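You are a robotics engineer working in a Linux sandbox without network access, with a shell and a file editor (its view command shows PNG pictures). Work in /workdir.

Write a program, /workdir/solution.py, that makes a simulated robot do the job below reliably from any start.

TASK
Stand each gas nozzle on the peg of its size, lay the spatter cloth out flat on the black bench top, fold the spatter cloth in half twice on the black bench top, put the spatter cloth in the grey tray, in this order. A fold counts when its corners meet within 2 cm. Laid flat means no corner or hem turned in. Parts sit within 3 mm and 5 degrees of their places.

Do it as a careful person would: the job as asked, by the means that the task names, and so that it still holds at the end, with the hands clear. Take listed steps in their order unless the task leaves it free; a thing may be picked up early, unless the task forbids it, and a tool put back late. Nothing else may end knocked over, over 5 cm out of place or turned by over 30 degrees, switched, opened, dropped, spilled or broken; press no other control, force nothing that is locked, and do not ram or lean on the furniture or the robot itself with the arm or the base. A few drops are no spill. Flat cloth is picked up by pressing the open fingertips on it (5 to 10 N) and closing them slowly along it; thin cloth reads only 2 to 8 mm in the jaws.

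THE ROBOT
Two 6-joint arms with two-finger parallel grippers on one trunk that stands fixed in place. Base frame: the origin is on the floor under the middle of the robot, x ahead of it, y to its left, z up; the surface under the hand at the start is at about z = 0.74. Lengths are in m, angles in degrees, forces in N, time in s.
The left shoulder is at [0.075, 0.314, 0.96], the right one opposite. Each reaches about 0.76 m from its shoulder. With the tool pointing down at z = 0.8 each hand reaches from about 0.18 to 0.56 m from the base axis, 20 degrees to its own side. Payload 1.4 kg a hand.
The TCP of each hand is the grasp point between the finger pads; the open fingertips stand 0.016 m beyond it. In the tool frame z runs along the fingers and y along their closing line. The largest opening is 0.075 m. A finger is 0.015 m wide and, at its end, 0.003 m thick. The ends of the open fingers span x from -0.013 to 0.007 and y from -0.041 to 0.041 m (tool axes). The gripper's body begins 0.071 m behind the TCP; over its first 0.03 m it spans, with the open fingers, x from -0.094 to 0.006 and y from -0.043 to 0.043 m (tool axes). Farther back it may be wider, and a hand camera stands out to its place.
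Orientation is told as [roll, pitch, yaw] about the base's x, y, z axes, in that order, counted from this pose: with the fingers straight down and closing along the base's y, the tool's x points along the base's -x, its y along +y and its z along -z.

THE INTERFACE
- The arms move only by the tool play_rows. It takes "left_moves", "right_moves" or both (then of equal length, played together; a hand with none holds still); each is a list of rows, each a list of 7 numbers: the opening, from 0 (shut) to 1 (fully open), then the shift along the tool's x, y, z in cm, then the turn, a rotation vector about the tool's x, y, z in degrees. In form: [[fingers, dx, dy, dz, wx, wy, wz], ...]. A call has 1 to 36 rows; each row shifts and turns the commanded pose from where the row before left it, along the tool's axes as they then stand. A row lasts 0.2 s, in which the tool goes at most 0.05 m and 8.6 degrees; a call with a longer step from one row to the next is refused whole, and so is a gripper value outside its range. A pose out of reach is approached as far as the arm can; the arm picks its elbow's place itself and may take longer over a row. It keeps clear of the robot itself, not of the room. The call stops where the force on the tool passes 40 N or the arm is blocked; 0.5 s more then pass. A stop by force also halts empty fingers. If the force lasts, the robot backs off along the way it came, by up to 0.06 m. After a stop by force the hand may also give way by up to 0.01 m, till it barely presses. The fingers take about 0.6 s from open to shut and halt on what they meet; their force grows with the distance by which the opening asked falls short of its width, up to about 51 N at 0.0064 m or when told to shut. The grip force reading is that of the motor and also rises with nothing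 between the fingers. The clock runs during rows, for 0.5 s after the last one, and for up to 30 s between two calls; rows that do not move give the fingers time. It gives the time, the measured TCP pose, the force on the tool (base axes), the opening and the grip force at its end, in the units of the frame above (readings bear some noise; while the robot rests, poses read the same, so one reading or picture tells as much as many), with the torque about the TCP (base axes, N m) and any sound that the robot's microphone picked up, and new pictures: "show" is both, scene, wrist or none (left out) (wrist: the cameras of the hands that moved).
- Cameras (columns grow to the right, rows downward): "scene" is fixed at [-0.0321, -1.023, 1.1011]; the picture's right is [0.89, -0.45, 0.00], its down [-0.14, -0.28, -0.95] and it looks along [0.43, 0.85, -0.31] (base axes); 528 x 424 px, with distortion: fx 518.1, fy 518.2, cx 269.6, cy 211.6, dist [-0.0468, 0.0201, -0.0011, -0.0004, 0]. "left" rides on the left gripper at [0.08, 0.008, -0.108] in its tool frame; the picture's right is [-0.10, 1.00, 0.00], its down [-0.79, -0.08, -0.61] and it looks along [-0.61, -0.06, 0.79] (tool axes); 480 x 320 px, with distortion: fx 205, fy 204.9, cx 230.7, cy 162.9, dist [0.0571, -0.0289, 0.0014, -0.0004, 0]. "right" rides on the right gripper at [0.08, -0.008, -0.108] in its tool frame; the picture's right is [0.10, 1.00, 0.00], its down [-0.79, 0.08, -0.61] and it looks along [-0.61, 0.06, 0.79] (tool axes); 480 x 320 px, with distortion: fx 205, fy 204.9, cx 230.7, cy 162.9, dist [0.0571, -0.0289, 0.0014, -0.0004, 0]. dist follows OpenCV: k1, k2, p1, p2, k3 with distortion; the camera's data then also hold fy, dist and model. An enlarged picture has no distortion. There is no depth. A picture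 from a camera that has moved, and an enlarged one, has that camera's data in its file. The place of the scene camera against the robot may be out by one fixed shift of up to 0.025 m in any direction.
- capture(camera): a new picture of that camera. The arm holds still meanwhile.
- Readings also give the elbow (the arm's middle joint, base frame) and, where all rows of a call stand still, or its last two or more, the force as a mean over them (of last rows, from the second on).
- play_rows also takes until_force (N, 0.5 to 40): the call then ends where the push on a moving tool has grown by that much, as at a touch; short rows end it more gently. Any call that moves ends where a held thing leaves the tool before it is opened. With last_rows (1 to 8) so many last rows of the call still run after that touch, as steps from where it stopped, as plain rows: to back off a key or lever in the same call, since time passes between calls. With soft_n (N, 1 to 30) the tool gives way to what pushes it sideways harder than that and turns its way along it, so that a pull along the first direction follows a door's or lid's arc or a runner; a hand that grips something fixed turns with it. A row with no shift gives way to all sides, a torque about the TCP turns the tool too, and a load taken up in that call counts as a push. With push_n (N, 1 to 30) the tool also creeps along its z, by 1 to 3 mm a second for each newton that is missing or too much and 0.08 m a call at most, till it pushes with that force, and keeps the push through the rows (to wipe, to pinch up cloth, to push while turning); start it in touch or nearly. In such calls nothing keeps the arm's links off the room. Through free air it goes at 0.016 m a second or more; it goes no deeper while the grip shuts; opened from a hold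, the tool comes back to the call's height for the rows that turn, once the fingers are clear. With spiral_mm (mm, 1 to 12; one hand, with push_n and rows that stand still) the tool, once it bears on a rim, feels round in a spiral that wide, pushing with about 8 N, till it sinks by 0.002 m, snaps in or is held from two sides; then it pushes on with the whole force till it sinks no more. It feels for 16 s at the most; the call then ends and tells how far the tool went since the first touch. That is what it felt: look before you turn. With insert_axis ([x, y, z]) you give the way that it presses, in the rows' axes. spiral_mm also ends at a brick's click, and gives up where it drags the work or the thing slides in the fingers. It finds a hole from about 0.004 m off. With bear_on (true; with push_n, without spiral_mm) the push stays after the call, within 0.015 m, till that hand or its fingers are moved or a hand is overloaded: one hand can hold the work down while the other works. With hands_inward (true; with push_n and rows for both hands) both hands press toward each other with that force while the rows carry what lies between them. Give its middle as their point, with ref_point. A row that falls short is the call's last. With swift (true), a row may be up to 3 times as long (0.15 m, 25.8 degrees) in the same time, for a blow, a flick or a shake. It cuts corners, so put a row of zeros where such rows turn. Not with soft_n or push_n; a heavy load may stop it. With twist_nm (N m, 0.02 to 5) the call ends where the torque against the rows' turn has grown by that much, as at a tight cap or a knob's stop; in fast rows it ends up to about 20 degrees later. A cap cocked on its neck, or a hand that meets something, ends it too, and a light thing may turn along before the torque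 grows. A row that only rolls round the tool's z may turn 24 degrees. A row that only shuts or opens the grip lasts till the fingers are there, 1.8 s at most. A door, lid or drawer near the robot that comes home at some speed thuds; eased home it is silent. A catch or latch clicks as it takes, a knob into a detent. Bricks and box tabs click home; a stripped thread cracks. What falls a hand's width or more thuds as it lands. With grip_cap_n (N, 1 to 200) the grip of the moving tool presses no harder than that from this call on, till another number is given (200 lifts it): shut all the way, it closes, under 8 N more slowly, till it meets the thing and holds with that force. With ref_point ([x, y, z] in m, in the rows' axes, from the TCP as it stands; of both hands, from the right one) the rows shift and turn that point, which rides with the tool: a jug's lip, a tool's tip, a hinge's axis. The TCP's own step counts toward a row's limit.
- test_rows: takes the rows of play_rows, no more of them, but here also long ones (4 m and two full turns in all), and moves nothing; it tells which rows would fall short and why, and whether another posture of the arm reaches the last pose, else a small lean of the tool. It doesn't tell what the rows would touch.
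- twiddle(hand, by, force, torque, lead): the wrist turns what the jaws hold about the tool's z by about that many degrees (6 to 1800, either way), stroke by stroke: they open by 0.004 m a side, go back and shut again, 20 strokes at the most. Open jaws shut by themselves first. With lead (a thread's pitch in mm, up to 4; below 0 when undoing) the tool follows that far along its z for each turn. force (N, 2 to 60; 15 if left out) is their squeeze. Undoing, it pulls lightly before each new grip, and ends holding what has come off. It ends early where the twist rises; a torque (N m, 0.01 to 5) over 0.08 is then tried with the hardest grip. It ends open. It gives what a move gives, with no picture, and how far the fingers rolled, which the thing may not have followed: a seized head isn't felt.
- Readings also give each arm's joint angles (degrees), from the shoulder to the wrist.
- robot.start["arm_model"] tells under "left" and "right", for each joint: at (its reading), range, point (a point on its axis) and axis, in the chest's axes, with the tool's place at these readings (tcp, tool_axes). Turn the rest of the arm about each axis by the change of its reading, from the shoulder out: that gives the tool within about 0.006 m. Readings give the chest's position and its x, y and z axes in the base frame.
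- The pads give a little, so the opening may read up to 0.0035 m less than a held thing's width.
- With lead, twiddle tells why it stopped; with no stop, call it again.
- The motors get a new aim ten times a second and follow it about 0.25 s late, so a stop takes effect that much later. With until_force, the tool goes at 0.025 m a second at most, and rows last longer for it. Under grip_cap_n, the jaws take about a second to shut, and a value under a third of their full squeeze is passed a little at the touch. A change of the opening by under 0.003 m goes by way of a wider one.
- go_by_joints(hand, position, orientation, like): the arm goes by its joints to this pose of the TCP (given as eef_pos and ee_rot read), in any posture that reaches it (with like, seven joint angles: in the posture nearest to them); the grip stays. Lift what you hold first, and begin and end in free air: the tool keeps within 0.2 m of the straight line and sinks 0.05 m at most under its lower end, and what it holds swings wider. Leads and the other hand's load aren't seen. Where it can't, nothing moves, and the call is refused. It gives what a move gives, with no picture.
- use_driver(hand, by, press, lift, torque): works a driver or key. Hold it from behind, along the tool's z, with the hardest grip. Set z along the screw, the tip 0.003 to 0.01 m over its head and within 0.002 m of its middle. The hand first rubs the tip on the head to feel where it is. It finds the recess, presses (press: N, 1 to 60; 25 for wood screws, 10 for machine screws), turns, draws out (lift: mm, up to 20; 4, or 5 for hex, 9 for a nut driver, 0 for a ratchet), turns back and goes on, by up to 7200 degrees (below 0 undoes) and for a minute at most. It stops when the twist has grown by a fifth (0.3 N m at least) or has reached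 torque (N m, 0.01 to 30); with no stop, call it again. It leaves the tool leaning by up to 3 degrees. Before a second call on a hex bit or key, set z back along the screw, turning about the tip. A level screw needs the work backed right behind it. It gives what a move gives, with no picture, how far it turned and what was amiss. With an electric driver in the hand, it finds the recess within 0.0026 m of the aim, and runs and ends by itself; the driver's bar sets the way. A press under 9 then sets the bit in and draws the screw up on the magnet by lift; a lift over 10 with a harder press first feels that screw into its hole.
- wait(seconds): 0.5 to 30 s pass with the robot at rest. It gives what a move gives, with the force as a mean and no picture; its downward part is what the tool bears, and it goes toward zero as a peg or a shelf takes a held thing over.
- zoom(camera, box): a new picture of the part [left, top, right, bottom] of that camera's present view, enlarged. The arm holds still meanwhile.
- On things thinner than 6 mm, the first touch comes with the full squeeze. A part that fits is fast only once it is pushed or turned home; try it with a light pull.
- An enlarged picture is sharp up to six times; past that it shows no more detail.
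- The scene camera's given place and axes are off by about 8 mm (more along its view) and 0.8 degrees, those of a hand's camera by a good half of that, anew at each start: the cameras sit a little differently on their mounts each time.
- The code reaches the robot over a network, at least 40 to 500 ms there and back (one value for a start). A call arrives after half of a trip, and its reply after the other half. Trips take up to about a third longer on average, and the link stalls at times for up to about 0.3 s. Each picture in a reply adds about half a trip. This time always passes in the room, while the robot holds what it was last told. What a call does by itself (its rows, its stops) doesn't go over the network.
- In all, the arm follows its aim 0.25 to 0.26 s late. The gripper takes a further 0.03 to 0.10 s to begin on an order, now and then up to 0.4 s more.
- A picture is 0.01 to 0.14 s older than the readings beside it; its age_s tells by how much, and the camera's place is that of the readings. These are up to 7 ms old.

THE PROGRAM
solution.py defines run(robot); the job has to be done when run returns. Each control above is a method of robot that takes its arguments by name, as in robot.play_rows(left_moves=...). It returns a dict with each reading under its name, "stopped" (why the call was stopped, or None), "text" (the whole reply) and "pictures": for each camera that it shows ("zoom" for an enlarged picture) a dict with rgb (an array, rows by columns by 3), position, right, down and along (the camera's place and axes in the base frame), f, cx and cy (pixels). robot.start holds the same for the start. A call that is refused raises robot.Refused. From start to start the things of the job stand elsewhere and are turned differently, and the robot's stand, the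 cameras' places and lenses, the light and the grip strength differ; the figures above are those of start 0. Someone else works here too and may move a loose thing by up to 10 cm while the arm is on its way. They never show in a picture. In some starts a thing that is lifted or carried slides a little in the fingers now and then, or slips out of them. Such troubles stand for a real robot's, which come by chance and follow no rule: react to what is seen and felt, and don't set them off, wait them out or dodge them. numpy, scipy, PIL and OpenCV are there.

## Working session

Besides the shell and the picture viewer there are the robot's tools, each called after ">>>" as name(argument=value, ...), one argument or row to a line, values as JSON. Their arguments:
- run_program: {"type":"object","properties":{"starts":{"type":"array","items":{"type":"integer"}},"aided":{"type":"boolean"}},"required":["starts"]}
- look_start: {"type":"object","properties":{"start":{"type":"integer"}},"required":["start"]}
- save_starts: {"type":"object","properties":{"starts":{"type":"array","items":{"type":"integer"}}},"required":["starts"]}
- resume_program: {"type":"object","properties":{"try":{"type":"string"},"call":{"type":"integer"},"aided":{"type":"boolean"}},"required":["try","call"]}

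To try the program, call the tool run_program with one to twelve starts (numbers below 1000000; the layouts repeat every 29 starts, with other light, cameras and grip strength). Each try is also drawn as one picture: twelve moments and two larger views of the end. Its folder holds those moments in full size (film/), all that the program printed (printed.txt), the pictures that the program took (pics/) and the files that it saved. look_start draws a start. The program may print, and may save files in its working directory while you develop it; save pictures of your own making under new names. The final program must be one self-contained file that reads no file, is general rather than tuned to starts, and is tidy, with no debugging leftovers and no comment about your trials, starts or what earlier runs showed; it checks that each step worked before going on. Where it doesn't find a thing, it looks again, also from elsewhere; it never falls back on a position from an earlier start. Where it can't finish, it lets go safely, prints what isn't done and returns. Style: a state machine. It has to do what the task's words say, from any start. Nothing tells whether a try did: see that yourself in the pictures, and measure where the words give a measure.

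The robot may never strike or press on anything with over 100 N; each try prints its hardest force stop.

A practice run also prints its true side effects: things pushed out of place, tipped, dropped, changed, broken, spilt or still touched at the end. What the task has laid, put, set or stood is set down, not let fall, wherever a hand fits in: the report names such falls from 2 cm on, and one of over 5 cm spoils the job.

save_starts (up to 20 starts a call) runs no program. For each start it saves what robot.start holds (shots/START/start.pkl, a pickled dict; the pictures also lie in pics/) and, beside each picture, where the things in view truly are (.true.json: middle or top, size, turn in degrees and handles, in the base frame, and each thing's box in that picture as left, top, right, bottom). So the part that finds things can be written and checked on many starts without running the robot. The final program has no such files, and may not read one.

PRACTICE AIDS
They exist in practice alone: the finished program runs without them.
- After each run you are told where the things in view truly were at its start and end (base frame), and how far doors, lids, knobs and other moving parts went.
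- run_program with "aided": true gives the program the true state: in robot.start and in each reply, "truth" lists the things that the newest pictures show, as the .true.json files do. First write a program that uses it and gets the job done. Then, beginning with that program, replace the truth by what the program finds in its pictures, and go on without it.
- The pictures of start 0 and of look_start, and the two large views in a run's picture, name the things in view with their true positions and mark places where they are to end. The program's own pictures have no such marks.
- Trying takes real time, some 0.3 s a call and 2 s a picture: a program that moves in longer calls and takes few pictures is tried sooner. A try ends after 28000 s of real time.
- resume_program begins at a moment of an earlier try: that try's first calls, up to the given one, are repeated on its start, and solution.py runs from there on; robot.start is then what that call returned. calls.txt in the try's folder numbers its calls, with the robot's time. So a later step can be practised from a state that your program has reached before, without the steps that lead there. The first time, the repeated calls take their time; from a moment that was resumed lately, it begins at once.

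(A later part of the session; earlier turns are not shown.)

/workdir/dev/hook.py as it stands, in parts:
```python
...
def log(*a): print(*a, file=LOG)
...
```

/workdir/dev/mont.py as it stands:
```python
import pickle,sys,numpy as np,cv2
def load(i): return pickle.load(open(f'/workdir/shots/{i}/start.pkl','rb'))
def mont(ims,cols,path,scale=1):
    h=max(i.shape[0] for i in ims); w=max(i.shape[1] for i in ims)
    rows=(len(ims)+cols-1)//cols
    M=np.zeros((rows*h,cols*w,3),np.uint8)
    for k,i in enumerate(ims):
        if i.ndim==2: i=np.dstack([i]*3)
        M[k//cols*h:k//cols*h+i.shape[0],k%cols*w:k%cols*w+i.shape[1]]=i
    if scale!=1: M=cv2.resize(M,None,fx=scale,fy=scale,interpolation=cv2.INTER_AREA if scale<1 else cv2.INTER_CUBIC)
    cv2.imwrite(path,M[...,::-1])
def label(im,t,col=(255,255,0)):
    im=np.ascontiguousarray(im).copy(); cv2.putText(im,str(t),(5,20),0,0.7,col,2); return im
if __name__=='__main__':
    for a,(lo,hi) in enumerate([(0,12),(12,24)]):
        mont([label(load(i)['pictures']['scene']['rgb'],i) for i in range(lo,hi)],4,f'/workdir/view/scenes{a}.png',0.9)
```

>>> run_program(
  starts=[1,2,3,5,6,9,10,14,16,17,20,24],
  aided=true,
)

```text
start 1: the program ran to its end; ended at 339 s after 201 calls; force stops 0; side effects: spatter cloth is still touched; picture: runs/076_start1/film.png
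truly, at the start (base frame, m): ten millimetre gas nozzle middle [0.388, 0.447, 0.756], turned -37.0 degrees; thirteen millimetre gas nozzle middle [0.467, 0.362, 0.758], turned -84.0 degrees; sixteen millimetre gas nozzle middle [0.412, 0.398, 0.759], turned -49.0 degrees; nineteen millimetre gas nozzle middle [0.491, 0.42, 0.761], turned -2.0 degrees; twenty-two millimetre gas nozzle middle [0.573, 0.395, 0.762], turned 152.0 degrees; twenty-five millimetre gas nozzle middle [0.499, 0.472, 0.763], turned 113.0 degrees; spatter cloth middle [0.43, 0.041, 0.745], its own corners [[0.397, 0.009, 0.744], [0.306, -0.185, 0.741], [0.324, -0.053, 0.742], [0.591, 0.266, 0.765]], 51% lying open; black bench top top [0.55, 0.02, 0.74], turned -90.0 degrees; grey tray top [0.436, -0.385, 0.744], turned -109.0 degrees
truly, at the end (base frame, m): ten millimetre gas nozzle middle [0.388, 0.447, 0.756], turned -37.0 degrees; thirteen millimetre gas nozzle middle [0.467, 0.362, 0.758], turned -84.0 degrees; sixteen millimetre gas nozzle middle [0.412, 0.398, 0.759], turned -49.0 degrees; nineteen millimetre gas nozzle middle [0.491, 0.42, 0.761], turned -2.0 degrees; twenty-two millimetre gas nozzle middle [0.573, 0.395, 0.762], turned 152.0 degrees; twenty-five millimetre gas nozzle middle [0.499, 0.472, 0.763], turned 113.0 degrees; spatter cloth middle [0.418, 0.041, 0.747], its own corners [[0.505, 0.086, 0.754], [0.543, 0.078, 0.741], [0.553, 0.078, 0.743], [0.506, 0.086, 0.786]], 27% lying open; black bench top top [0.55, 0.02, 0.74], turned -90.0 degrees; grey tray top [0.436, -0.385, 0.744], turned -109.0 degrees; nozzle leaflet middle [0.73, 0.261, 0.873], turned -90.0 degrees
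[-0.006  0.004]
#58 L [2.2][2.9] [-21,-3,-2,2] seen [-26,6,8,5] [9,1,6,1] x [-46,-8] top 10
#110 L [2.2,2.2] [-1,0,-3,5] seen [1,9,6,8] [6,1,3,1] x [-31,-18] top 6
#139 f1 [-6,10][-5,9] imb [-3,2]
  seen [438,177,454,176]
#156 turned [-9,0][-10,0] -30
#196 held [3.6,5.0] [[42,23],[40,28]] half [236,251] L [-32,-27] z [14,46] far 543
#201 TROUBLE the hands do not get to their places
real 613

start 2: the program ran to its end; ended at 309 s after 205 calls; force stops 0; side effects: none; picture: runs/076_start2/film.png
truly, at the start (base frame, m): ten millimetre gas nozzle middle [0.421, 0.461, 0.756], turned -51.0 degrees; thirteen millimetre gas nozzle middle [0.381, 0.414, 0.758], turned 133.0 degrees; sixteen millimetre gas nozzle middle [0.37, 0.327, 0.759], turned -24.0 degrees; nineteen millimetre gas nozzle middle [0.494, 0.387, 0.761], turned 112.0 degrees; twenty-two millimetre gas nozzle middle [0.334, 0.464, 0.762], turned -111.0 degrees; twenty-five millimetre gas nozzle middle [0.301, 0.36, 0.763], turned 32.0 degrees; spatter cloth middle [0.414, -0.014, 0.745], its own corners [[0.381, -0.046, 0.744], [0.294, -0.241, 0.741], [0.309, -0.109, 0.742], [0.571, 0.214, 0.765]], 52% lying open; black bench top top [0.55, -0.03, 0.74], turned -90.0 degrees; grey tray top [0.408, -0.443, 0.744], turned -104.0 degrees; wide bush middle [0.395, 0.79, 0.757], turned -90.0 degrees; corner boss middle [0.45, 0.79, 0.757], turned -90.0 degrees; wide bush middle [0.395, 0.84, 0.757], turned -90.0 degrees; slotted top plate middle [0.32, 0.885, 0.766], turned -90.0 degrees; corner boss middle [0.5, 0.79, 0.757], turned -90.0 degrees
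truly, at the end (base frame, m): ten millimetre gas nozzle middle [0.421, 0.461, 0.756], turned -51.0 degrees; thirteen millimetre gas nozzle middle [0.381, 0.414, 0.758], turned 133.0 degrees; sixteen millimetre gas nozzle middle [0.37, 0.327, 0.759], turned -24.0 degrees; nineteen millimetre gas nozzle middle [0.494, 0.387, 0.761], turned 112.0 degrees; twenty-five millimetre gas nozzle middle [0.301, 0.36, 0.763], turned 32.0 degrees; spatter cloth middle [0.417, 0.009, 0.746], its own corners [[0.535, 0.017, 0.759], [0.547, 0.02, 0.741], [0.557, 0.019, 0.743], [0.547, 0.009, 0.744]], 27% lying open; black bench top top [0.55, -0.03, 0.74], turned -90.0 degrees; grey tray top [0.408, -0.443, 0.744], turned -104.0 degrees; nozzle leaflet middle [0.733, 0.195, 0.873], turned -86.0 degrees
[-0.014  0.004]
#51 L [2.5][2.4] [-28,-3,-3,-3] seen [-26,7,4,-4] [2,3,1,1] x [-37,-26] top 17
#100 L [2.5,2.7] [0,0,-4,5] seen [4,12,4,6] [2,3,2,0] x [-20,-31] top 6
#124 f1 [-7,10][-4,6] imb [-4,2]
  seen [441,177,453,173]
#141 turned [-12,1][-8,1] -35
#179 held [2.5,6.1] [[39,23],[38,28]] half [236,245] L [-47,-26] z [16,29] far 547
#199 f2 max 27 0-1[-9,-9] 3-2[-3,-14] 0-3[-14,0] 1-2[-9,-4] z[19,1,3,4] 32
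#205 TROUBLE the right hand does not reach far enough
real 587

start 3: the program ran to its end; ended at 146 s after 113 calls; force stops 0; side effects: none; picture: runs/076_start3/film.png
truly, at the start (base frame, m): ten millimetre gas nozzle middle [0.576, 0.411, 0.756], turned 22.0 degrees; thirteen millimetre gas nozzle middle [0.347, 0.555, 0.758], turned 43.0 degrees; sixteen millimetre gas nozzle middle [0.516, 0.437, 0.759], turned 3.0 degrees; nineteen millimetre gas nozzle middle [0.486, 0.507, 0.761], turned 97.0 degrees; twenty-two millimetre gas nozzle middle [0.401, 0.509, 0.762], turned -118.0 degrees; twenty-five millimetre gas nozzle middle [0.506, 0.582, 0.763], turned 49.0 degrees; spatter cloth middle [0.509, 0.082, 0.745], its own corners [[0.477, 0.049, 0.744], [0.394, -0.148, 0.741], [0.406, -0.016, 0.742], [0.662, 0.312, 0.765]], 51% lying open; black bench top top [0.6, 0.07, 0.74], turned -90.0 degrees; grey tray top [0.519, -0.32, 0.744], turned -85.0 degrees
truly, at the end (base frame, m): ten millimetre gas nozzle middle [0.576, 0.411, 0.756], turned 22.0 degrees; thirteen millimetre gas nozzle middle [0.347, 0.555, 0.758], turned 43.0 degrees; sixteen millimetre gas nozzle middle [0.516, 0.437, 0.759], turned 3.0 degrees; nineteen millimetre gas nozzle middle [0.486, 0.507, 0.761], turned 97.0 degrees; twenty-two millimetre gas nozzle middle [0.401, 0.509, 0.762], turned -118.0 degrees; twenty-five millimetre gas nozzle middle [0.506, 0.582, 0.763], turned 49.0 degrees; spatter cloth middle [0.444, 0.067, 0.743], its own corners [[0.377, 0.23, 0.742], [0.276, -0.148, 0.741], [0.621, -0.135, 0.746], [0.593, 0.298, 0.741]], 90% lying open; black bench top top [0.6, 0.07, 0.74], turned -90.0 degrees; grey tray top [0.519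, -0.32, 0.744], turned -85.0 degrees; grey tray middle [0.519, -0.32, 0.757], turned -85.0 degrees
[-0.006  0.004]
#46 L [1.9][2.2] [-49,-5,-6,-124] seen [-6,3,0,-14] [73,5,2,2] x [85,-16] top 35
#54 T a corner of the cloth is not where it was
#64 L  [-49,-5,-6,-124] seen [-11,0,0,-11] [75,7,2,2] x [85,-16] top 35
#72 T a corner of the cloth is not where it was
#82 L  [-49,-5,-6,-124] seen [-11,5,0,-9] [77,4,3,3] x [85,-16] top 35
#90 T a corner of the cloth is not where it was
#100 L  [-49,-5,-6,-124] seen [-12,0,-2,-7] [78,6,2,1] x [85,-16] top 35
#108 T a corner of the cloth is not where it was
real 234

start 5: the program ran to its end; ended at 418 s after 310 calls; force stops 0; side effects: none; picture: runs/076_start5/film.png
truly, at the start (base frame, m): ten millimetre gas nozzle middle [0.416, 0.41, 0.756], turned 133.0 degrees; thirteen millimetre gas nozzle middle [0.365, 0.492, 0.758], turned -154.0 degrees; sixteen millimetre gas nozzle middle [0.306, 0.417, 0.759], turned -116.0 degrees; nineteen millimetre gas nozzle middle [0.567, 0.499, 0.761], turned -131.0 degrees; twenty-two millimetre gas nozzle middle [0.473, 0.343, 0.762], turned -62.0 degrees; twenty-five millimetre gas nozzle middle [0.604, 0.345, 0.763], turned -87.0 degrees; spatter cloth middle [0.462, -0.047, 0.745], its own corners [[0.424, -0.073, 0.744], [0.306, -0.252, 0.741], [0.343, -0.124, 0.742], [0.654, 0.153, 0.765]], 52% lying open; black bench top top [0.6, -0.03, 0.74], turned -90.0 degrees; grey tray top [0.469, -0.455, 0.744], turned -95.0 degrees; wide bush middle [0.445, 0.79, 0.757], turned -90.0 degrees; corner boss middle [0.5, 0.79, 0.757], turned -90.0 degrees
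truly, at the end (base frame, m): ten millimetre gas nozzle middle [0.416, 0.41, 0.756], turned 133.0 degrees; sixteen millimetre gas nozzle middle [0.306, 0.417, 0.759], turned -116.0 degrees; nineteen millimetre gas nozzle middle [0.567, 0.499, 0.761], turned -131.0 degrees; twenty-two millimetre gas nozzle middle [0.473, 0.343, 0.762], turned -62.0 degrees; twenty-five millimetre gas nozzle middle [0.604, 0.345, 0.763], turned -87.0 degrees; spatter cloth middle [0.449, -0.436, 0.749], its own corners [[0.375, -0.364, 0.755], [0.381, -0.315, 0.754], [0.381, -0.316, 0.769], [0.393, -0.324, 0.756]], 28% lying open; black bench top top [0.6, -0.03, 0.74], turned -90.0 degrees; grey tray top [0.469, -0.455, 0.744], turned -95.0 degrees; grey tray middle [0.469, -0.455, 0.757], turned -95.0 degrees; wide bush middle [0.445, 0.79, 0.757], turned -90.0 degrees
[-0.014  0.004]
#53 L [2.7][2.3] [-17,-5,-4,0] seen [-15,8,9,-1] [9,5,2,2] x [-44,-6] top 10
#97 L [2.7,2.7] [-2,2,-6,4] seen [-3,14,7,6] [11,2,3,2] x [-35,-15] top 5
#157 L [0.0,2.3][3.0] [-2,0,-5,4] seen [2,5,8,7] [5,1,2,1] x [-31,-26] top 5
#180 f1 [-6,7][-3,6] imb [-3,4]
  seen [441,175,456,185]
#206 turned [-8,-4][-7,-1] -10
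#244 held [2.3,4.9] [[44,26],[43,28]] half [235,227] L [-48,-32] z [17,28] far 522
#264 f2 max 49 0-1[-40,-9] 3-2[-17,-13] 0-3[-29,1] 1-2[-7,-3] z[10,1,3,14] 39
#282 t2 max 49 0-1[0,-41] 3-2[10,-17] 0-3[-8,-31] 1-2[2,-7] z[11,1,4,13]
#309 tray [12.2] max 50 0-1[-6,-49] 3-2[12,-8] 0-3[-18,-40] 1-2[0,1] z[15,14,29,16]
real 808

start 6: the program ran to its end; ended at 308 s after 223 calls; force stops 0; side effects: none; picture: runs/076_start6/film.png
truly, at the start (base frame, m): ten millimetre gas nozzle middle [0.524, 0.439, 0.756], turned 126.0 degrees; thirteen millimetre gas nozzle middle [0.65, 0.454, 0.758], turned 172.0 degrees; sixteen millimetre gas nozzle middle [0.439, 0.428, 0.759], turned -138.0 degrees; nineteen millimetre gas nozzle middle [0.31, 0.47, 0.761], turned 123.0 degrees; twenty-two millimetre gas nozzle middle [0.426, 0.492, 0.762], turned -53.0 degrees; twenty-five millimetre gas nozzle middle [0.329, 0.597, 0.763], turned 134.0 degrees; spatter cloth middle [0.445, 0.08, 0.745], its own corners [[0.406, 0.056, 0.744], [0.279, -0.116, 0.741], [0.322, 0.01, 0.742], [0.648, 0.268, 0.765]], 51% lying open; black bench top top [0.6, 0.07, 0.74], turned -90.0 degrees; grey tray top [0.451, -0.37, 0.744], turned -90.0 degrees; grey tray middle [0.451, -0.37, 0.757], turned -90.0 degrees
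truly, at the end (base frame, m): ten millimetre gas nozzle middle [0.524, 0.439, 0.756], turned 126.0 degrees; thirteen millimetre gas nozzle middle [0.65, 0.454, 0.758], turned 172.0 degrees; sixteen millimetre gas nozzle middle [0.439, 0.428, 0.759], turned -138.0 degrees; nineteen millimetre gas nozzle middle [0.31, 0.47, 0.761], turned 123.0 degrees; twenty-two millimetre gas nozzle middle [0.426, 0.492, 0.762], turned -53.0 degrees; twenty-five millimetre gas nozzle middle [0.329, 0.597, 0.763], turned 134.0 degrees; spatter cloth middle [0.448, 0.017, 0.742], its own corners [[0.258, 0.236, 0.741], [0.326, -0.114, 0.747], [0.619, -0.163, 0.743], [0.611, 0.236, 0.741]], 90% lying open; black bench top top [0.6, 0.07, 0.74], turned -90.0 degrees; grey tray top [0.451, -0.37, 0.744], turned -90.0 degrees; grey tray middle [0.451, -0.37, 0.757], turned -90.0 degrees
[-0.006  0.004]
#53 L [2.3][2.3] [-24,-43,-2,2] seen [-45,-21,1,3] [5,0,2,0] x [-28,4] top 28
#103 L [2.6,2.6] [-99,-45,-24,0] seen [-65,15,-34,-1] [9,2,6,1] x [-51,11] top 29
#148 L [3.6,2.3] [-95,-32,-28,3] seen [-48,20,-24,2] [5,4,2,1] x [-43,-3] top 29
#192 L [2.3,2.3] [-97,-37,-74,2] seen [-65,8,-39,1] [8,2,1,1] x [-26,11] top 23
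real 583

start 9: the program ran to its end; ended at 358 s after 241 calls; force stops 0; side effects: none; picture: runs/076_start9/film.png
truly, at the start (base frame, m): ten millimetre gas nozzle middle [0.324, 0.467, 0.756], turned -64.0 degrees; thirteen millimetre gas nozzle middle [0.531, 0.441, 0.758], turned 64.0 degrees; sixteen millimetre gas nozzle middle [0.394, 0.433, 0.759], turned 120.0 degrees; nineteen millimetre gas nozzle middle [0.451, 0.391, 0.761], turned 170.0 degrees; twenty-two millimetre gas nozzle middle [0.674, 0.578, 0.762], turned 68.0 degrees; twenty-five millimetre gas nozzle middle [0.646, 0.404, 0.763], turned -13.0 degrees; spatter cloth middle [0.481, 0.056, 0.745], its own corners [[0.445, 0.027, 0.744], [0.34, -0.159, 0.741], [0.368, -0.029, 0.742], [0.659, 0.268, 0.765]], 51% lying open; black bench top top [0.6, 0.02, 0.74], turned -90.0 degrees; grey tray top [0.552, -0.376, 0.744], turned -103.0 degrees
truly, at the end (base frame, m): ten millimetre gas nozzle middle [0.324, 0.467, 0.756], turned -64.0 degrees; thirteen millimetre gas nozzle middle [0.531, 0.441, 0.758], turned 64.0 degrees; sixteen millimetre gas nozzle middle [0.394, 0.433, 0.759], turned 120.0 degrees; nineteen millimetre gas nozzle middle [0.451, 0.391, 0.761], turned 170.0 degrees; twenty-two millimetre gas nozzle middle [0.674, 0.578, 0.762], turned 68.0 degrees; twenty-five millimetre gas nozzle middle [0.646, 0.404, 0.763], turned -13.0 degrees; spatter cloth middle [0.522, -0.364, 0.748], its own corners [[0.457, -0.265, 0.763], [0.469, -0.235, 0.746], [0.464, -0.23, 0.748], [0.458, -0.254, 0.752]], 28% lying open; black bench top top [0.6, 0.02, 0.74], turned -90.0 degrees; grey tray top [0.552, -0.376, 0.744], turned -103.0 degrees; grey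 tray middle [0.552, -0.376, 0.757], turned -103.0 degrees
[-0.014  0.004]
#54 L [2.4][2.4] [-19,-4,-1,2] seen [-19,-2,4,3] [8,7,0,2] x [-48,-10] top 12
#98 L [2.4,2.0] [0,3,-3,4] seen [5,10,3,5] [5,4,2,2] x [-31,-21] top 5
#123 f1 [-7,9][-3,10] imb [1,5]
  seen [440,180,453,172]
#140 turned [-8,-4][-11,0] -15
#177 held [3.2,6.4] [[39,23],[41,29]] half [236,222] L [-45,-20] z [17,51] far 536
#197 f2 max 35 0-1[-21,1] 3-2[-9,-4] 0-3[-20,1] 1-2[-8,-4] z[22,1,3,8] 28
#214 t2 max 33 0-1[-6,-17] 3-2[1,-11] 0-3[-5,-16] 1-2[2,-10] z[22,1,3,9]
#240 tray [6.0] max 39 0-1[-12,-30] 3-2[-6,-24] 0-3[-1,-11] 1-2[5,-5] z[23,6,8,12]
real 711

start 10: the program ran to its end; ended at 684 s after 411 calls; force stops 0; side effects: none; picture: runs/076_start10/film.png
truly, at the start (base frame, m): ten millimetre gas nozzle middle [0.449, 0.48, 0.756], turned 47.0 degrees; thirteen millimetre gas nozzle middle [0.584, 0.433, 0.758], turned 77.0 degrees; sixteen millimetre gas nozzle middle [0.323, 0.357, 0.759], turned -120.0 degrees; nineteen millimetre gas nozzle middle [0.382, 0.352, 0.761], turned 14.0 degrees; twenty-two millimetre gas nozzle middle [0.637, 0.454, 0.762], turned 86.0 degrees; twenty-five millimetre gas nozzle middle [0.469, 0.361, 0.763], turned 137.0 degrees; spatter cloth middle [0.44, -0.046, 0.745], its own corners [[0.4, -0.069, 0.744], [0.267, -0.236, 0.741], [0.315, -0.112, 0.742], [0.649, 0.135, 0.765]], 52% lying open; black bench top top [0.6, -0.03, 0.74], turned -90.0 degrees; grey tray top [0.508, -0.455, 0.744], turned -92.0 degrees
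truly, at the end (base frame, m): ten millimetre gas nozzle middle [0.449, 0.48, 0.756], turned 47.0 degrees; thirteen millimetre gas nozzle middle [0.584, 0.433, 0.758], turned 77.0 degrees; sixteen millimetre gas nozzle middle [0.323, 0.357, 0.759], turned -120.0 degrees; nineteen millimetre gas nozzle middle [0.382, 0.352, 0.761], turned 14.0 degrees; twenty-two millimetre gas nozzle middle [0.637, 0.454, 0.762], turned 86.0 degrees; twenty-five millimetre gas nozzle middle [0.469, 0.361, 0.763], turned 137.0 degrees; spatter cloth middle [0.491, -0.463, 0.749], its own corners [[0.413, -0.368, 0.753], [0.404, -0.366, 0.745], [0.402, -0.351, 0.747], [0.411, -0.36, 0.756]], 27% lying open; black bench top top [0.6, -0.03, 0.74], turned -90.0 degrees; grey tray top [0.508, -0.455, 0.744], turned -92.0 degrees; grey tray middle [0.508, -0.455, 0.757], turned -92.0 degrees; wide bush middle [0.445, 0.79, 0.757], turned -90.0 degrees
[-0.006  0.004]
#52 L [2.3][2.3] [-25,-24,-7,4] seen [-38,0,5,1] [13,4,3,1] x [-54,-3] top 25
#101 L [2.3,2.3] [-1,0,-4,4] seen [-7,8,6,5] [1,3,8,1] x [-18,-24] top 7
#123 T the cloth is not held at its middle [-6,-32]
#140 L [2.3,2.3][2.3,2.3] [-2,-86,-2,-54] seen [-8,-72,7,-54] [5,2,5,1] x [11,32] top 40
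#184 L [2.3,2.3] [-2,-1,-3,4] seen [-4,12,7,4] [2,3,4,1] x [-25,-17] top 5
#203 T the cloth is not held at its middle [-8,-30]
#214 L [2.3,2.3][2.3,2.0] [-6,-78,-2,-58] seen [-12,-67,3,-56] [7,4,9,1] x [11,33] top 34
#259 L [2.3,2.3] [-2,-1,-4,4] seen [-1,13,8,4] [4,4,5,1] x [-29,-20] top 6
#282 f1 [-6,13][-2,12] imb [-1,8]
  seen [437,174,464,176]
#308 turned [-14,-2][-12,2] -10
#348 held [2.3,5.1] [[38,26],[39,27]] half [228,241] L [-40,-28] z [17,15] far 527
#368 f2 max 26 0-1[-8,-15] 3-2[-3,-13] 0-3[-14,-6] 1-2[-10,-3] z[7,1,3,14] 33
#385 t2 max 23 0-1[14,-6] 3-2[11,-8] 0-3[4,-9] 1-2[1,-11] z[6,1,3,14]
#410 tray [12.9] max 21 0-1[9,-2] 3-2[9,-9] 0-3[2,-8] 1-2[2,-15] z[13,5,7,16]
real 1183

start 14: the program ran to its end; ended at 583 s after 345 calls; force stops 0; side effects: spatter cloth is still touched; picture: runs/076_start14/film.png
truly, at the start (base frame, m): ten millimetre gas nozzle middle [0.405, 0.496, 0.756], turned 58.0 degrees; thirteen millimetre gas nozzle middle [0.295, 0.395, 0.758], turned -3.0 degrees; sixteen millimetre gas nozzle middle [0.34, 0.44, 0.759], turned -85.0 degrees; nineteen millimetre gas nozzle middle [0.488, 0.425, 0.761], turned 105.0 degrees; twenty-two millimetre gas nozzle middle [0.538, 0.446, 0.762], turned 90.0 degrees; twenty-five millimetre gas nozzle middle [0.411, 0.404, 0.763], turned 34.0 degrees; spatter cloth middle [0.346, 0.026, 0.745], its own corners [[0.308, 0.0, 0.744], [0.187, -0.177, 0.741], [0.226, -0.05, 0.742], [0.541, 0.222, 0.765]], 52% lying open; black bench top top [0.5, 0.02, 0.74], turned -90.0 degrees; grey tray top [0.422, -0.388, 0.744], turned -93.0 degrees; wide bush middle [0.345, 0.84, 0.757], turned -90.0 degrees; corner boss middle [0.4, 0.84, 0.757], turned -90.0 degrees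; wide bush middle [0.345, 0.89, 0.757], turned -90.0 degrees
truly, at the end (base frame, m): ten millimetre gas nozzle middle [0.405, 0.496, 0.756], turned 58.0 degrees; thirteen millimetre gas nozzle middle [0.295, 0.395, 0.758], turned -3.0 degrees; sixteen millimetre gas nozzle middle [0.34, 0.44, 0.759], turned -85.0 degrees; nineteen millimetre gas nozzle middle [0.488, 0.425, 0.761], turned 105.0 degrees; twenty-two millimetre gas nozzle middle [0.538, 0.446, 0.762], turned 90.0 degrees; twenty-five millimetre gas nozzle middle [0.411, 0.404, 0.763], turned 34.0 degrees; spatter cloth middle [0.436, -0.096, 0.746], its own corners [[0.375, 0.013, 0.749], [0.378, 0.02, 0.741], [0.373, 0.03, 0.743], [0.38, 0.026, 0.747]], 26% lying open; black bench top top [0.5, 0.02, 0.74], turned -90.0 degrees; grey tray middle [0.422, -0.388, 0.757], turned -93.0 degrees
[-0.014  0.004]
#50 L [2.2][2.5] [-20,-6,0,-2] seen [-29,6,-1,-5] [4,3,7,3] x [2,-15] top 13
#106 L [2.3,2.3] [-2,-8,-2,-20] seen [-18,1,8,-17] [3,3,2,1] x [-13,-22] top 19
#177 L [0.0,2.3][2.4] [0,4,-3,4] seen [0,14,4,4] [3,3,2,1] x [-16,-18] top 5
#204 f1 [-5,9][-7,8] imb [-1,0]
  seen [441,178,451,174]
#221 turned [-10,-2][-10,-5] -10
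#260 held [2.5,6.0] [[49,27],[41,25]] half [233,230] L [-56,-21] z [20,41] far 535
#280 f2 max 14 0-1[9,-6] 3-2[3,-7] 0-3[-3,-7] 1-2[-9,-7] z[8,1,3,6] 27
#297 t2 max 13 0-1[7,7] 3-2[6,3] 0-3[6,-5] 1-2[5,-9] z[8,1,3,5]
#345 TROUBLE the fingers get no hold on the folded cloth
real 1040

start 16: the program ran to its end; ended at 153 s after 108 calls; force stops 0; side effects: spatter cloth is still touched; picture: runs/076_start16/film.png
truly, at the start (base frame, m): ten millimetre gas nozzle middle [0.509, 0.462, 0.756], turned 104.0 degrees; thirteen millimetre gas nozzle middle [0.572, 0.454, 0.758], turned 134.0 degrees; sixteen millimetre gas nozzle middle [0.584, 0.519, 0.759], turned -167.0 degrees; nineteen millimetre gas nozzle middle [0.449, 0.542, 0.761], turned -46.0 degrees; twenty-two millimetre gas nozzle middle [0.389, 0.542, 0.762], turned -120.0 degrees; twenty-five millimetre gas nozzle middle [0.351, 0.387, 0.763], turned 68.0 degrees; spatter cloth middle [0.45, 0.046, 0.745], its own corners [[0.417, 0.014, 0.744], [0.323, -0.178, 0.741], [0.342, -0.046, 0.742], [0.614, 0.269, 0.765]], 51% lying open; black bench top top [0.6, 0.02, 0.74], turned -90.0 degrees; grey tray top [0.45, -0.38, 0.744], turned -72.0 degrees; wide bush middle [0.445, 0.84, 0.757], turned -90.0 degrees; grey tray middle [0.45, -0.38, 0.757], turned -72.0 degrees
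truly, at the end (base frame, m): ten millimetre gas nozzle middle [0.509, 0.462, 0.756], turned 104.0 degrees; thirteen millimetre gas nozzle middle [0.572, 0.454, 0.758], turned 134.0 degrees; sixteen millimetre gas nozzle middle [0.584, 0.519, 0.759], turned -167.0 degrees; nineteen millimetre gas nozzle middle [0.449, 0.542, 0.761], turned -46.0 degrees; twenty-two millimetre gas nozzle middle [0.389, 0.542, 0.762], turned -120.0 degrees; twenty-five millimetre gas nozzle middle [0.351, 0.387, 0.763], turned 68.0 degrees; spatter cloth middle [0.443, 0.026, 0.745], its own corners [[0.294, 0.26, 0.741], [0.261, -0.178, 0.741], [0.611, -0.192, 0.741], [0.587, 0.248, 0.741]], 94% lying open; black bench top top [0.6, 0.02, 0.74], turned -90.0 degrees; grey tray middle [0.45, -0.38, 0.757], turned -72.0 degrees; nozzle leaflet middle [0.777, 0.285, 0.873], turned -91.0 degrees
[-0.006  0.004]
#53 L [2.0][2.3] [-18,-4,0,-1] seen [-21,5,-4,0] [5,1,1,2] x [-26,-17] top 12
#95 L [2.6,2.6] [-1,3,-2,4] seen [6,10,3,7] [6,4,3,2] x [-34,-25] top 5
ld_first
    places = self.take_middles(corners)
  File "solution.py", line 1759, in take_middles
    self.carry(self.hands, [[tips_at(place, 0.04, R) for place, R in goals]], 0.015)
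    ~~~~~~~~~~^^^^^^^^^^^^^^^^^^^^^^^^^^^^^^^^^^^^^^^^^^^^^^^^^^^^^^^^^^^^^^^^^^^^^^
  File "solution.py", line 2029, in g
    r = f(self, *a, **k)
  File "solution.py", line 1617, in carry
    raise Trouble('the cloth has slipped out')
<run_path>.Trouble: the cloth has slipped out

During handling of the above exception, another exception occurred:

Traceback (most recent call last):
  File "solution.py", line 2057, in run
    try: go(y)
         ~~^^^
  File "solution.py", line 2119, in go
    both(f'#{y.spy.n} T', t, cs([v and round(v * 1000) for v in W.note])); W.again = True
                                                                ^^^^^^
AttributeError: 'ClothWork' object has no attribute 'note'

real 300

start 17: the program ran to its end; ended at 225 s after 164 calls; force stops 0; side effects: none; picture: runs/076_start17/film.png
truly, at the start (base frame, m): ten millimetre gas nozzle middle [0.581, 0.482, 0.756], turned 22.0 degrees; thirteen millimetre gas nozzle middle [0.456, 0.399, 0.758], turned -76.0 degrees; sixteen millimetre gas nozzle middle [0.408, 0.298, 0.759], turned 171.0 degrees; nineteen millimetre gas nozzle middle [0.53, 0.393, 0.761], turned 13.0 degrees; twenty-two millimetre gas nozzle middle [0.595, 0.36, 0.762], turned 129.0 degrees; twenty-five millimetre gas nozzle middle [0.286, 0.37, 0.763], turned 22.0 degrees; spatter cloth middle [0.406, -0.053, 0.745], its own corners [[0.367, -0.079, 0.744], [0.246, -0.255, 0.741], [0.285, -0.128, 0.742], [0.602, 0.142, 0.765]], 52% lying open; black bench top top [0.55, -0.08, 0.74], turned -90.0 degrees; grey tray top [0.437, -0.46, 0.744], turned -85.0 degrees; wide bush middle [0.395, 0.74, 0.757], turned -90.0 degrees; corner boss middle [0.45, 0.74, 0.757], turned -90.0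 degrees; wide bush middle [0.395, 0.79, 0.757], turned -90.0 degrees; slotted top plate middle [0.32, 0.835, 0.766], turned -90.0 degrees; corner boss middle [0.5, 0.74, 0.757], turned -90.0 degrees; corner boss middle [0.45, 0.79, 0.757], turned -90.0 degrees; grey tray middle [0.437, -0.46, 0.757], turned -85.0 degrees
truly, at the end (base frame, m): ten millimetre gas nozzle middle [0.581, 0.482, 0.756], turned 22.0 degrees; thirteen millimetre gas nozzle middle [0.456, 0.399, 0.758], turned -76.0 degrees; sixteen millimetre gas nozzle middle [0.408, 0.298, 0.759], turned 171.0 degrees; nineteen millimetre gas nozzle middle [0.53, 0.393, 0.761], turned 13.0 degrees; twenty-two millimetre gas nozzle middle [0.595, 0.36, 0.762], turned 129.0 degrees; twenty-five millimetre gas nozzle middle [0.286, 0.37, 0.763], turned 22.0 degrees; spatter cloth middle [0.401, -0.081, 0.741], its own corners [[0.223, 0.148, 0.741], [0.217, -0.29, 0.741], [0.57, -0.302, 0.741], [0.578, 0.134, 0.741]], 100% lying open; grey tray top [0.437, -0.46, 0.744], turned -85.0 degrees; grey tray middle [0.437, -0.46, 0.757], turned -85.0 degrees
[-0.014  0.004]
#57 L [2.0][2.3] [-29,-41,-6,-38] seen [-43,-36,4,-33] [2,3,1,1] x [-14,-7] top 31
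#108 L [2.3,2.3] [-2,3,-4,5] seen [151,28,147,4] [1,38,140,0] x [-19,-25] top 5
#111 T the hands do not get to their places
#132 L  [-2,3,-4,5] seen [151,29,147,5] [1,34,143,2] x [-19,-25] top 5
#135 T the hands do not get to their places
#156 L  [-2,3,-4,5] seen [151,28,146,5] [2,38,143,1] x [-19,-25] top 5
#159 T the hands do not get to their places
real 370

start 20: the program ran to its end; ended at 279 s after 199 calls; force stops 0; side effects: none; picture: runs/076_start20/film.png
truly, at the start (base frame, m): ten millimetre gas nozzle middle [0.322, 0.466, 0.756], turned 17.0 degrees; thirteen millimetre gas nozzle middle [0.444, 0.328, 0.758], turned 23.0 degrees; sixteen millimetre gas nozzle middle [0.313, 0.325, 0.759], turned -15.0 degrees; nineteen millimetre gas nozzle middle [0.311, 0.389, 0.761], turned -18.0 degrees; twenty-two millimetre gas nozzle middle [0.527, 0.513, 0.762], turned -100.0 degrees; twenty-five millimetre gas nozzle middle [0.459, 0.384, 0.763], turned -45.0 degrees; spatter cloth middle [0.449, -0.036, 0.745], its own corners [[0.407, -0.058, 0.744], [0.271, -0.222, 0.741], [0.322, -0.099, 0.742], [0.665, 0.135, 0.764]], 52% lying open; black bench top top [0.55, -0.03, 0.74], turned -90.0 degrees; grey tray top [0.451, -0.444, 0.744], turned -88.0 degrees; nozzle leaflet middle [0.711, 0.342, 0.873], turned -89.0 degrees
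truly, at the end (base frame, m): ten millimetre gas nozzle middle [0.322, 0.466, 0.756], turned 17.0 degrees; twenty-two millimetre gas nozzle middle [0.527, 0.513, 0.762], turned -100.0 degrees; twenty-five millimetre gas nozzle middle [0.459, 0.384, 0.763], turned -45.0 degrees; spatter cloth middle [0.427, -0.427, 0.749], its own corners [[0.341, -0.358, 0.758], [0.35, -0.316, 0.758], [0.344, -0.316, 0.765], [0.359, -0.317, 0.764]], 27% lying open; black bench top top [0.55, -0.03, 0.74], turned -90.0 degrees; grey tray top [0.451, -0.444, 0.744], turned -88.0 degrees; grey tray middle [0.451, -0.444, 0.757], turned -88.0 degrees
[-0.006  0.004]
#55 L [2.4][2.4] [-18,-2,-1,0] seen [-13,0,7,-1] [4,2,2,1] x [-21,-13] top 12
#81 f1 [-11,4][-8,10] imb [-2,4]
  seen [439,175,444,177]
#98 turned [-5,-8][-11,-5] -10
#135 held [2.8,6.4] [[40,23],[40,27]] half [239,222] L [-41,-18] z [17,20] far 531
#155 f2 max 58 0-1[-44,19] 3-2[1,-6] 0-3[-55,19] 1-2[-10,-6] z[11,1,3,16] 33
#172 t2 max 54 0-1[-17,-39] 3-2[7,0] 0-3[-19,-50] 1-2[5,-11] z[14,1,3,16]
#198 tray [12.0] max 45 0-1[-9,-42] 3-2[15,-1] 0-3[-18,-41] 1-2[6,0] z[18,18,25,24]
real 585

start 24: the program ran to its end; ended at 445 s after 269 calls; force stops 0; side effects: none; picture: runs/076_start24/film.png
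truly, at the start (base frame, m): ten millimetre gas nozzle middle [0.445, 0.476, 0.756], turned -54.0 degrees; thirteen millimetre gas nozzle middle [0.465, 0.385, 0.758], turned 42.0 degrees; sixteen millimetre gas nozzle middle [0.304, 0.328, 0.759], turned -142.0 degrees; nineteen millimetre gas nozzle middle [0.616, 0.382, 0.761], turned 107.0 degrees; twenty-two millimetre gas nozzle middle [0.546, 0.419, 0.762], turned 110.0 degrees; twenty-five millimetre gas nozzle middle [0.381, 0.366, 0.763], turned -153.0 degrees; spatter cloth middle [0.501, -0.042, 0.745], its own corners [[0.464, -0.07, 0.744], [0.352, -0.252, 0.741], [0.384, -0.123, 0.742], [0.686, 0.163, 0.765]], 52% lying open; black bench top top [0.6, -0.03, 0.74], turned -90.0 degrees; grey tray top [0.484, -0.429, 0.744], turned -70.0 degrees; grey tray middle [0.484, -0.429, 0.757], turned -70.0 degrees; wide bush middle [0.445, 0.79, 0.757], turned -90.0 degrees
truly, at the end (base frame, m): ten millimetre gas nozzle middle [0.445, 0.476, 0.756], turned -54.0 degrees; thirteen millimetre gas nozzle middle [0.465, 0.385, 0.758], turned 42.0 degrees; sixteen millimetre gas nozzle middle [0.304, 0.328, 0.759], turned -142.0 degrees; nineteen millimetre gas nozzle middle [0.616, 0.382, 0.761], turned 107.0 degrees; twenty-two millimetre gas nozzle middle [0.546, 0.419, 0.762], turned 110.0 degrees; twenty-five millimetre gas nozzle middle [0.381, 0.366, 0.763], turned -153.0 degrees; spatter cloth middle [0.485, -0.422, 0.748], its own corners [[0.37, -0.402, 0.754], [0.377, -0.333, 0.746], [0.371, -0.333, 0.749], [0.389, -0.348, 0.759]], 30% lying open; black bench top top [0.6, -0.03, 0.74], turned -90.0 degrees; grey tray top [0.484, -0.429, 0.744], turned -70.0 degrees; grey tray middle [0.484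, -0.429, 0.757], turned -70.0 degrees; wide bush middle [0.445, 0.79, 0.757], turned -90.0 degrees
[-0.014  0.004]
#57 L [2.0][2.4] [-15,-5,-4,-4] seen [-23,1,6,-1] [3,2,6,1] x [-21,-11] top 13
#99 L [2.2,2.4] [-1,0,-5,4] seen [-5,6,4,5] [0,3,7,1] x [-21,-20] top 6
#123 f1 [-5,11][-4,8] imb [-6,4]
  seen [435,177,464,180]
#149 turned [-11,-2][-8,-2] -10
#192 held [3.1,4.8] [[36,23],[44,27]] half [248,229] L [-52,-15] z [15,16] far 509
#212 f2 max 38 0-1[-28,-9] 3-2[-7,-13] 0-3[-23,-4] 1-2[-3,-8] z[18,1,3,15] 32
#229 t2 max 39 0-1[13,-30] 3-2[13,-3] 0-3[8,-27] 1-2[8,0] z[18,1,4,15]
#268 tray [11.2] max 70 0-1[-7,-69] 3-2[18,-15] 0-3[-19,-54] 1-2[6,0] z[14,6,9,19]
real 783
```

```bash
cd /workdir; cat dev/pk.py; for s in 2 5 9 10 14 20 24; do echo == $s; grep -A0 -E "COMB|held \[| f2 " runs/076_start$s/log.txt | tail -7; done
```

```text
#!/usr/bin/env python3
# pk.py out cols scale run:idx,idx,... (indices into log.pkl pictures, negative ok; 'all' or a:b)
import sys,pickle,cv2,glob
sys.path.insert(0,'/workdir/dev')
from mont import mont,label
out,cols,sc=sys.argv[1],int(sys.argv[2]),float(sys.argv[3]); ims=[]
for a in sys.argv[4:]:
    run,sel=a.split('=')
    P=pickle.load(open(f'/workdir/runs/{run}/log.pkl','rb'))
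    if ':' in sel: lo,hi=sel.split(':'); S=P[int(lo or 0):int(hi) if hi else None]
    elif sel[0]=='#': S=[p for p in P if p['n'] in map(int,sel[1:].split(','))]
    else: S=[P[int(i)] for i in sel.split(',')]
    for p in S:
        im=p['rgb']
        if im.shape[0]!=320: im=cv2.resize(im,(int(im.shape[1]*320/im.shape[0]),320),interpolation=cv2.INTER_AREA)
        ims.append(label(im.copy(),f"{run.split('start')[-1]} #{p['n']} {p['cam'][0]}"))
mont(ims,cols,f'/workdir/view/{out}.png',sc)
== 2
  COMB [[-31,-17,5],[3,-5,1],[10,-1,3],[-10,-24,22]] L [-13, -26] 8
--
  COMB [[-5,-14,19],[3,-5,1],[12,0,3],[9,-14,4]] L [56, -22] 14
--
  COMB [[-5,-14,19],[3,-5,1],[12,0,3],[9,-14,4]] L [61, -23] 88
--
#199 f2 max 27 0-1[-9,-9] 3-2[-3,-14] 0-3[-14,0] 1-2[-9,-4] z[19,1,3,4] 32
== 5
  COMB [[-44,-8,13],[-3,1,1],[4,4,3],[-13,-17,4]] L [-4, -28] 9
--
  COMB [[-43,-8,10],[-3,1,1],[4,4,3],[-13,-9,14]] L [45, -30] 11
--
  COMB [[-43,-8,10],[-3,1,1],[4,4,3],[-13,-9,14]] L [63, -28] 83
--
#264 f2 max 49 0-1[-40,-9] 3-2[-17,-13] 0-3[-29,1] 1-2[-7,-3] z[10,1,3,14] 39
== 9
  COMB [[-25,-12,8],[6,-3,1],[15,1,3],[-13,-12,37]] L [-17, -20] 8
--
  COMB [[19,-17,7],[47,-15,1],[56,-11,3],[28,-18,36]] L [28, -24] 8
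--
  COMB [[24,-13,21],[43,-16,1],[52,-12,3],[43,-16,8]] L [71, -17] 89
--
#197 f2 max 35 0-1[-21,1] 3-2[-9,-4] 0-3[-20,1] 1-2[-8,-4] z[22,1,3,8] 28
== 10
  COMB [[-8,-16,11],[0,0,1],[11,3,3],[4,-9,17]] L [4, -29] 10
--
  COMB [[-8,-15,7],[0,0,1],[11,3,3],[6,-9,14]] L [55, -28] 11
--
  COMB [[-7,-15,7],[0,0,1],[11,3,3],[6,-9,14]] L [72, -28] 87
--
#368 f2 max 26 0-1[-8,-15] 3-2[-3,-13] 0-3[-14,-6] 1-2[-10,-3] z[7,1,3,14] 33
== 14
  COMB [[-6,-5,23],[1,0,1],[9,7,3],[-2,-11,30]] L [-15, -20] 9
--
  COMB [[20,-8,16],[13,-4,1],[22,2,1],[21,-11,19]] L [11, -24] 5
--
  COMB [[22,-13,7],[11,-4,1],[20,3,3],[24,-6,5]] L [55, -19] 87
--
#280 f2 max 14 0-1[9,-6] 3-2[3,-7] 0-3[-3,-7] 1-2[-9,-7] z[8,1,3,6] 27
== 20
  COMB [[-15,-13,7],[1,-1,1],[11,7,3],[-9,-4,7]] L [-8, -20] 6
--
  COMB [[-3,9,6],[38,-8,0],[50,-2,1],[35,-9,5]] L [38, -23] 6
--
  COMB [[-7,9,10],[35,-10,1],[47,-4,3],[48,-11,16]] L [76, -19] 93
--
#155 f2 max 58 0-1[-44,19] 3-2[1,-6] 0-3[-55,19] 1-2[-10,-6] z[11,1,3,16] 33
== 24
  COMB [[-33,-10,20],[0,0,1],[4,8,4],[-13,-17,10]] L [-13, -17] 9
--
  COMB [[-29,-9,19],[0,0,1],[3,8,3],[-4,-5,15]] L [52, -15] 14
--
  COMB [[-29,-9,19],[0,0,1],[3,8,3],[-4,-5,15]] L [61, -14] 83
--
#212 f2 max 38 0-1[-28,-9] 3-2[-7,-13] 0-3[-23,-4] 1-2[-3,-8] z[18,1,3,15] 32
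```

```bash
cd /workdir; python - <<'E'
import pickle
for s,n in ((2,199),(5,264),(9,197),(10,368),(14,280),(20,155),(24,212)):
    P=pickle.load(open(f'runs/076_start{s}/log.pkl','rb'))
    print(s,[(p['n'],p['cam'][0],'z' if p['box'] else '') for p in P if n-26<p['n']<n+8 and p['cam']!='scene'])
E
```

```text
2 [(177, 'l', ''), (178, 'r', ''), (189, 'l', 'z'), (192, 'l', 'z'), (196, 'l', 'z'), (204, 'r', ''), (205, 'r', '')]
5 [(242, 'l', ''), (243, 'r', ''), (254, 'l', 'z'), (257, 'l', 'z'), (261, 'l', 'z'), (268, 'r', ''), (269, 'r', '')]
9 [(175, 'l', ''), (176, 'r', ''), (187, 'l', 'z'), (190, 'l', 'z'), (194, 'l', 'z'), (200, 'r', ''), (201, 'r', '')]
10 [(346, 'l', ''), (347, 'r', ''), (358, 'l', 'z'), (361, 'l', 'z'), (365, 'l', 'z'), (371, 'r', ''), (372, 'r', '')]
14 [(258, 'l', ''), (259, 'r', ''), (270, 'l', 'z'), (273, 'l', 'z'), (277, 'l', 'z'), (283, 'r', ''), (284, 'r', '')]
20 [(133, 'l', ''), (134, 'r', ''), (145, 'l', 'z'), (148, 'l', 'z'), (152, 'l', 'z'), (158, 'r', ''), (159, 'r', '')]
24 [(190, 'l', ''), (191, 'r', ''), (202, 'l', 'z'), (205, 'l', 'z'), (209, 'l', 'z'), (215, 'r', ''), (216, 'r', '')]
```

```bash
cd /workdir; python dev/pk.py a 4 1 076_start2=#177,189,196,205 076_start5=#242,254,261,269 076_start9=#175,187,194,201 076_start24=#190,202,209,216; python dev/pk.py b 4 1 076_start10=#346,358,365,372 076_start14=#258,270,277,284 076_start20=#133,145,152,159
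```

```text
(no output)
```

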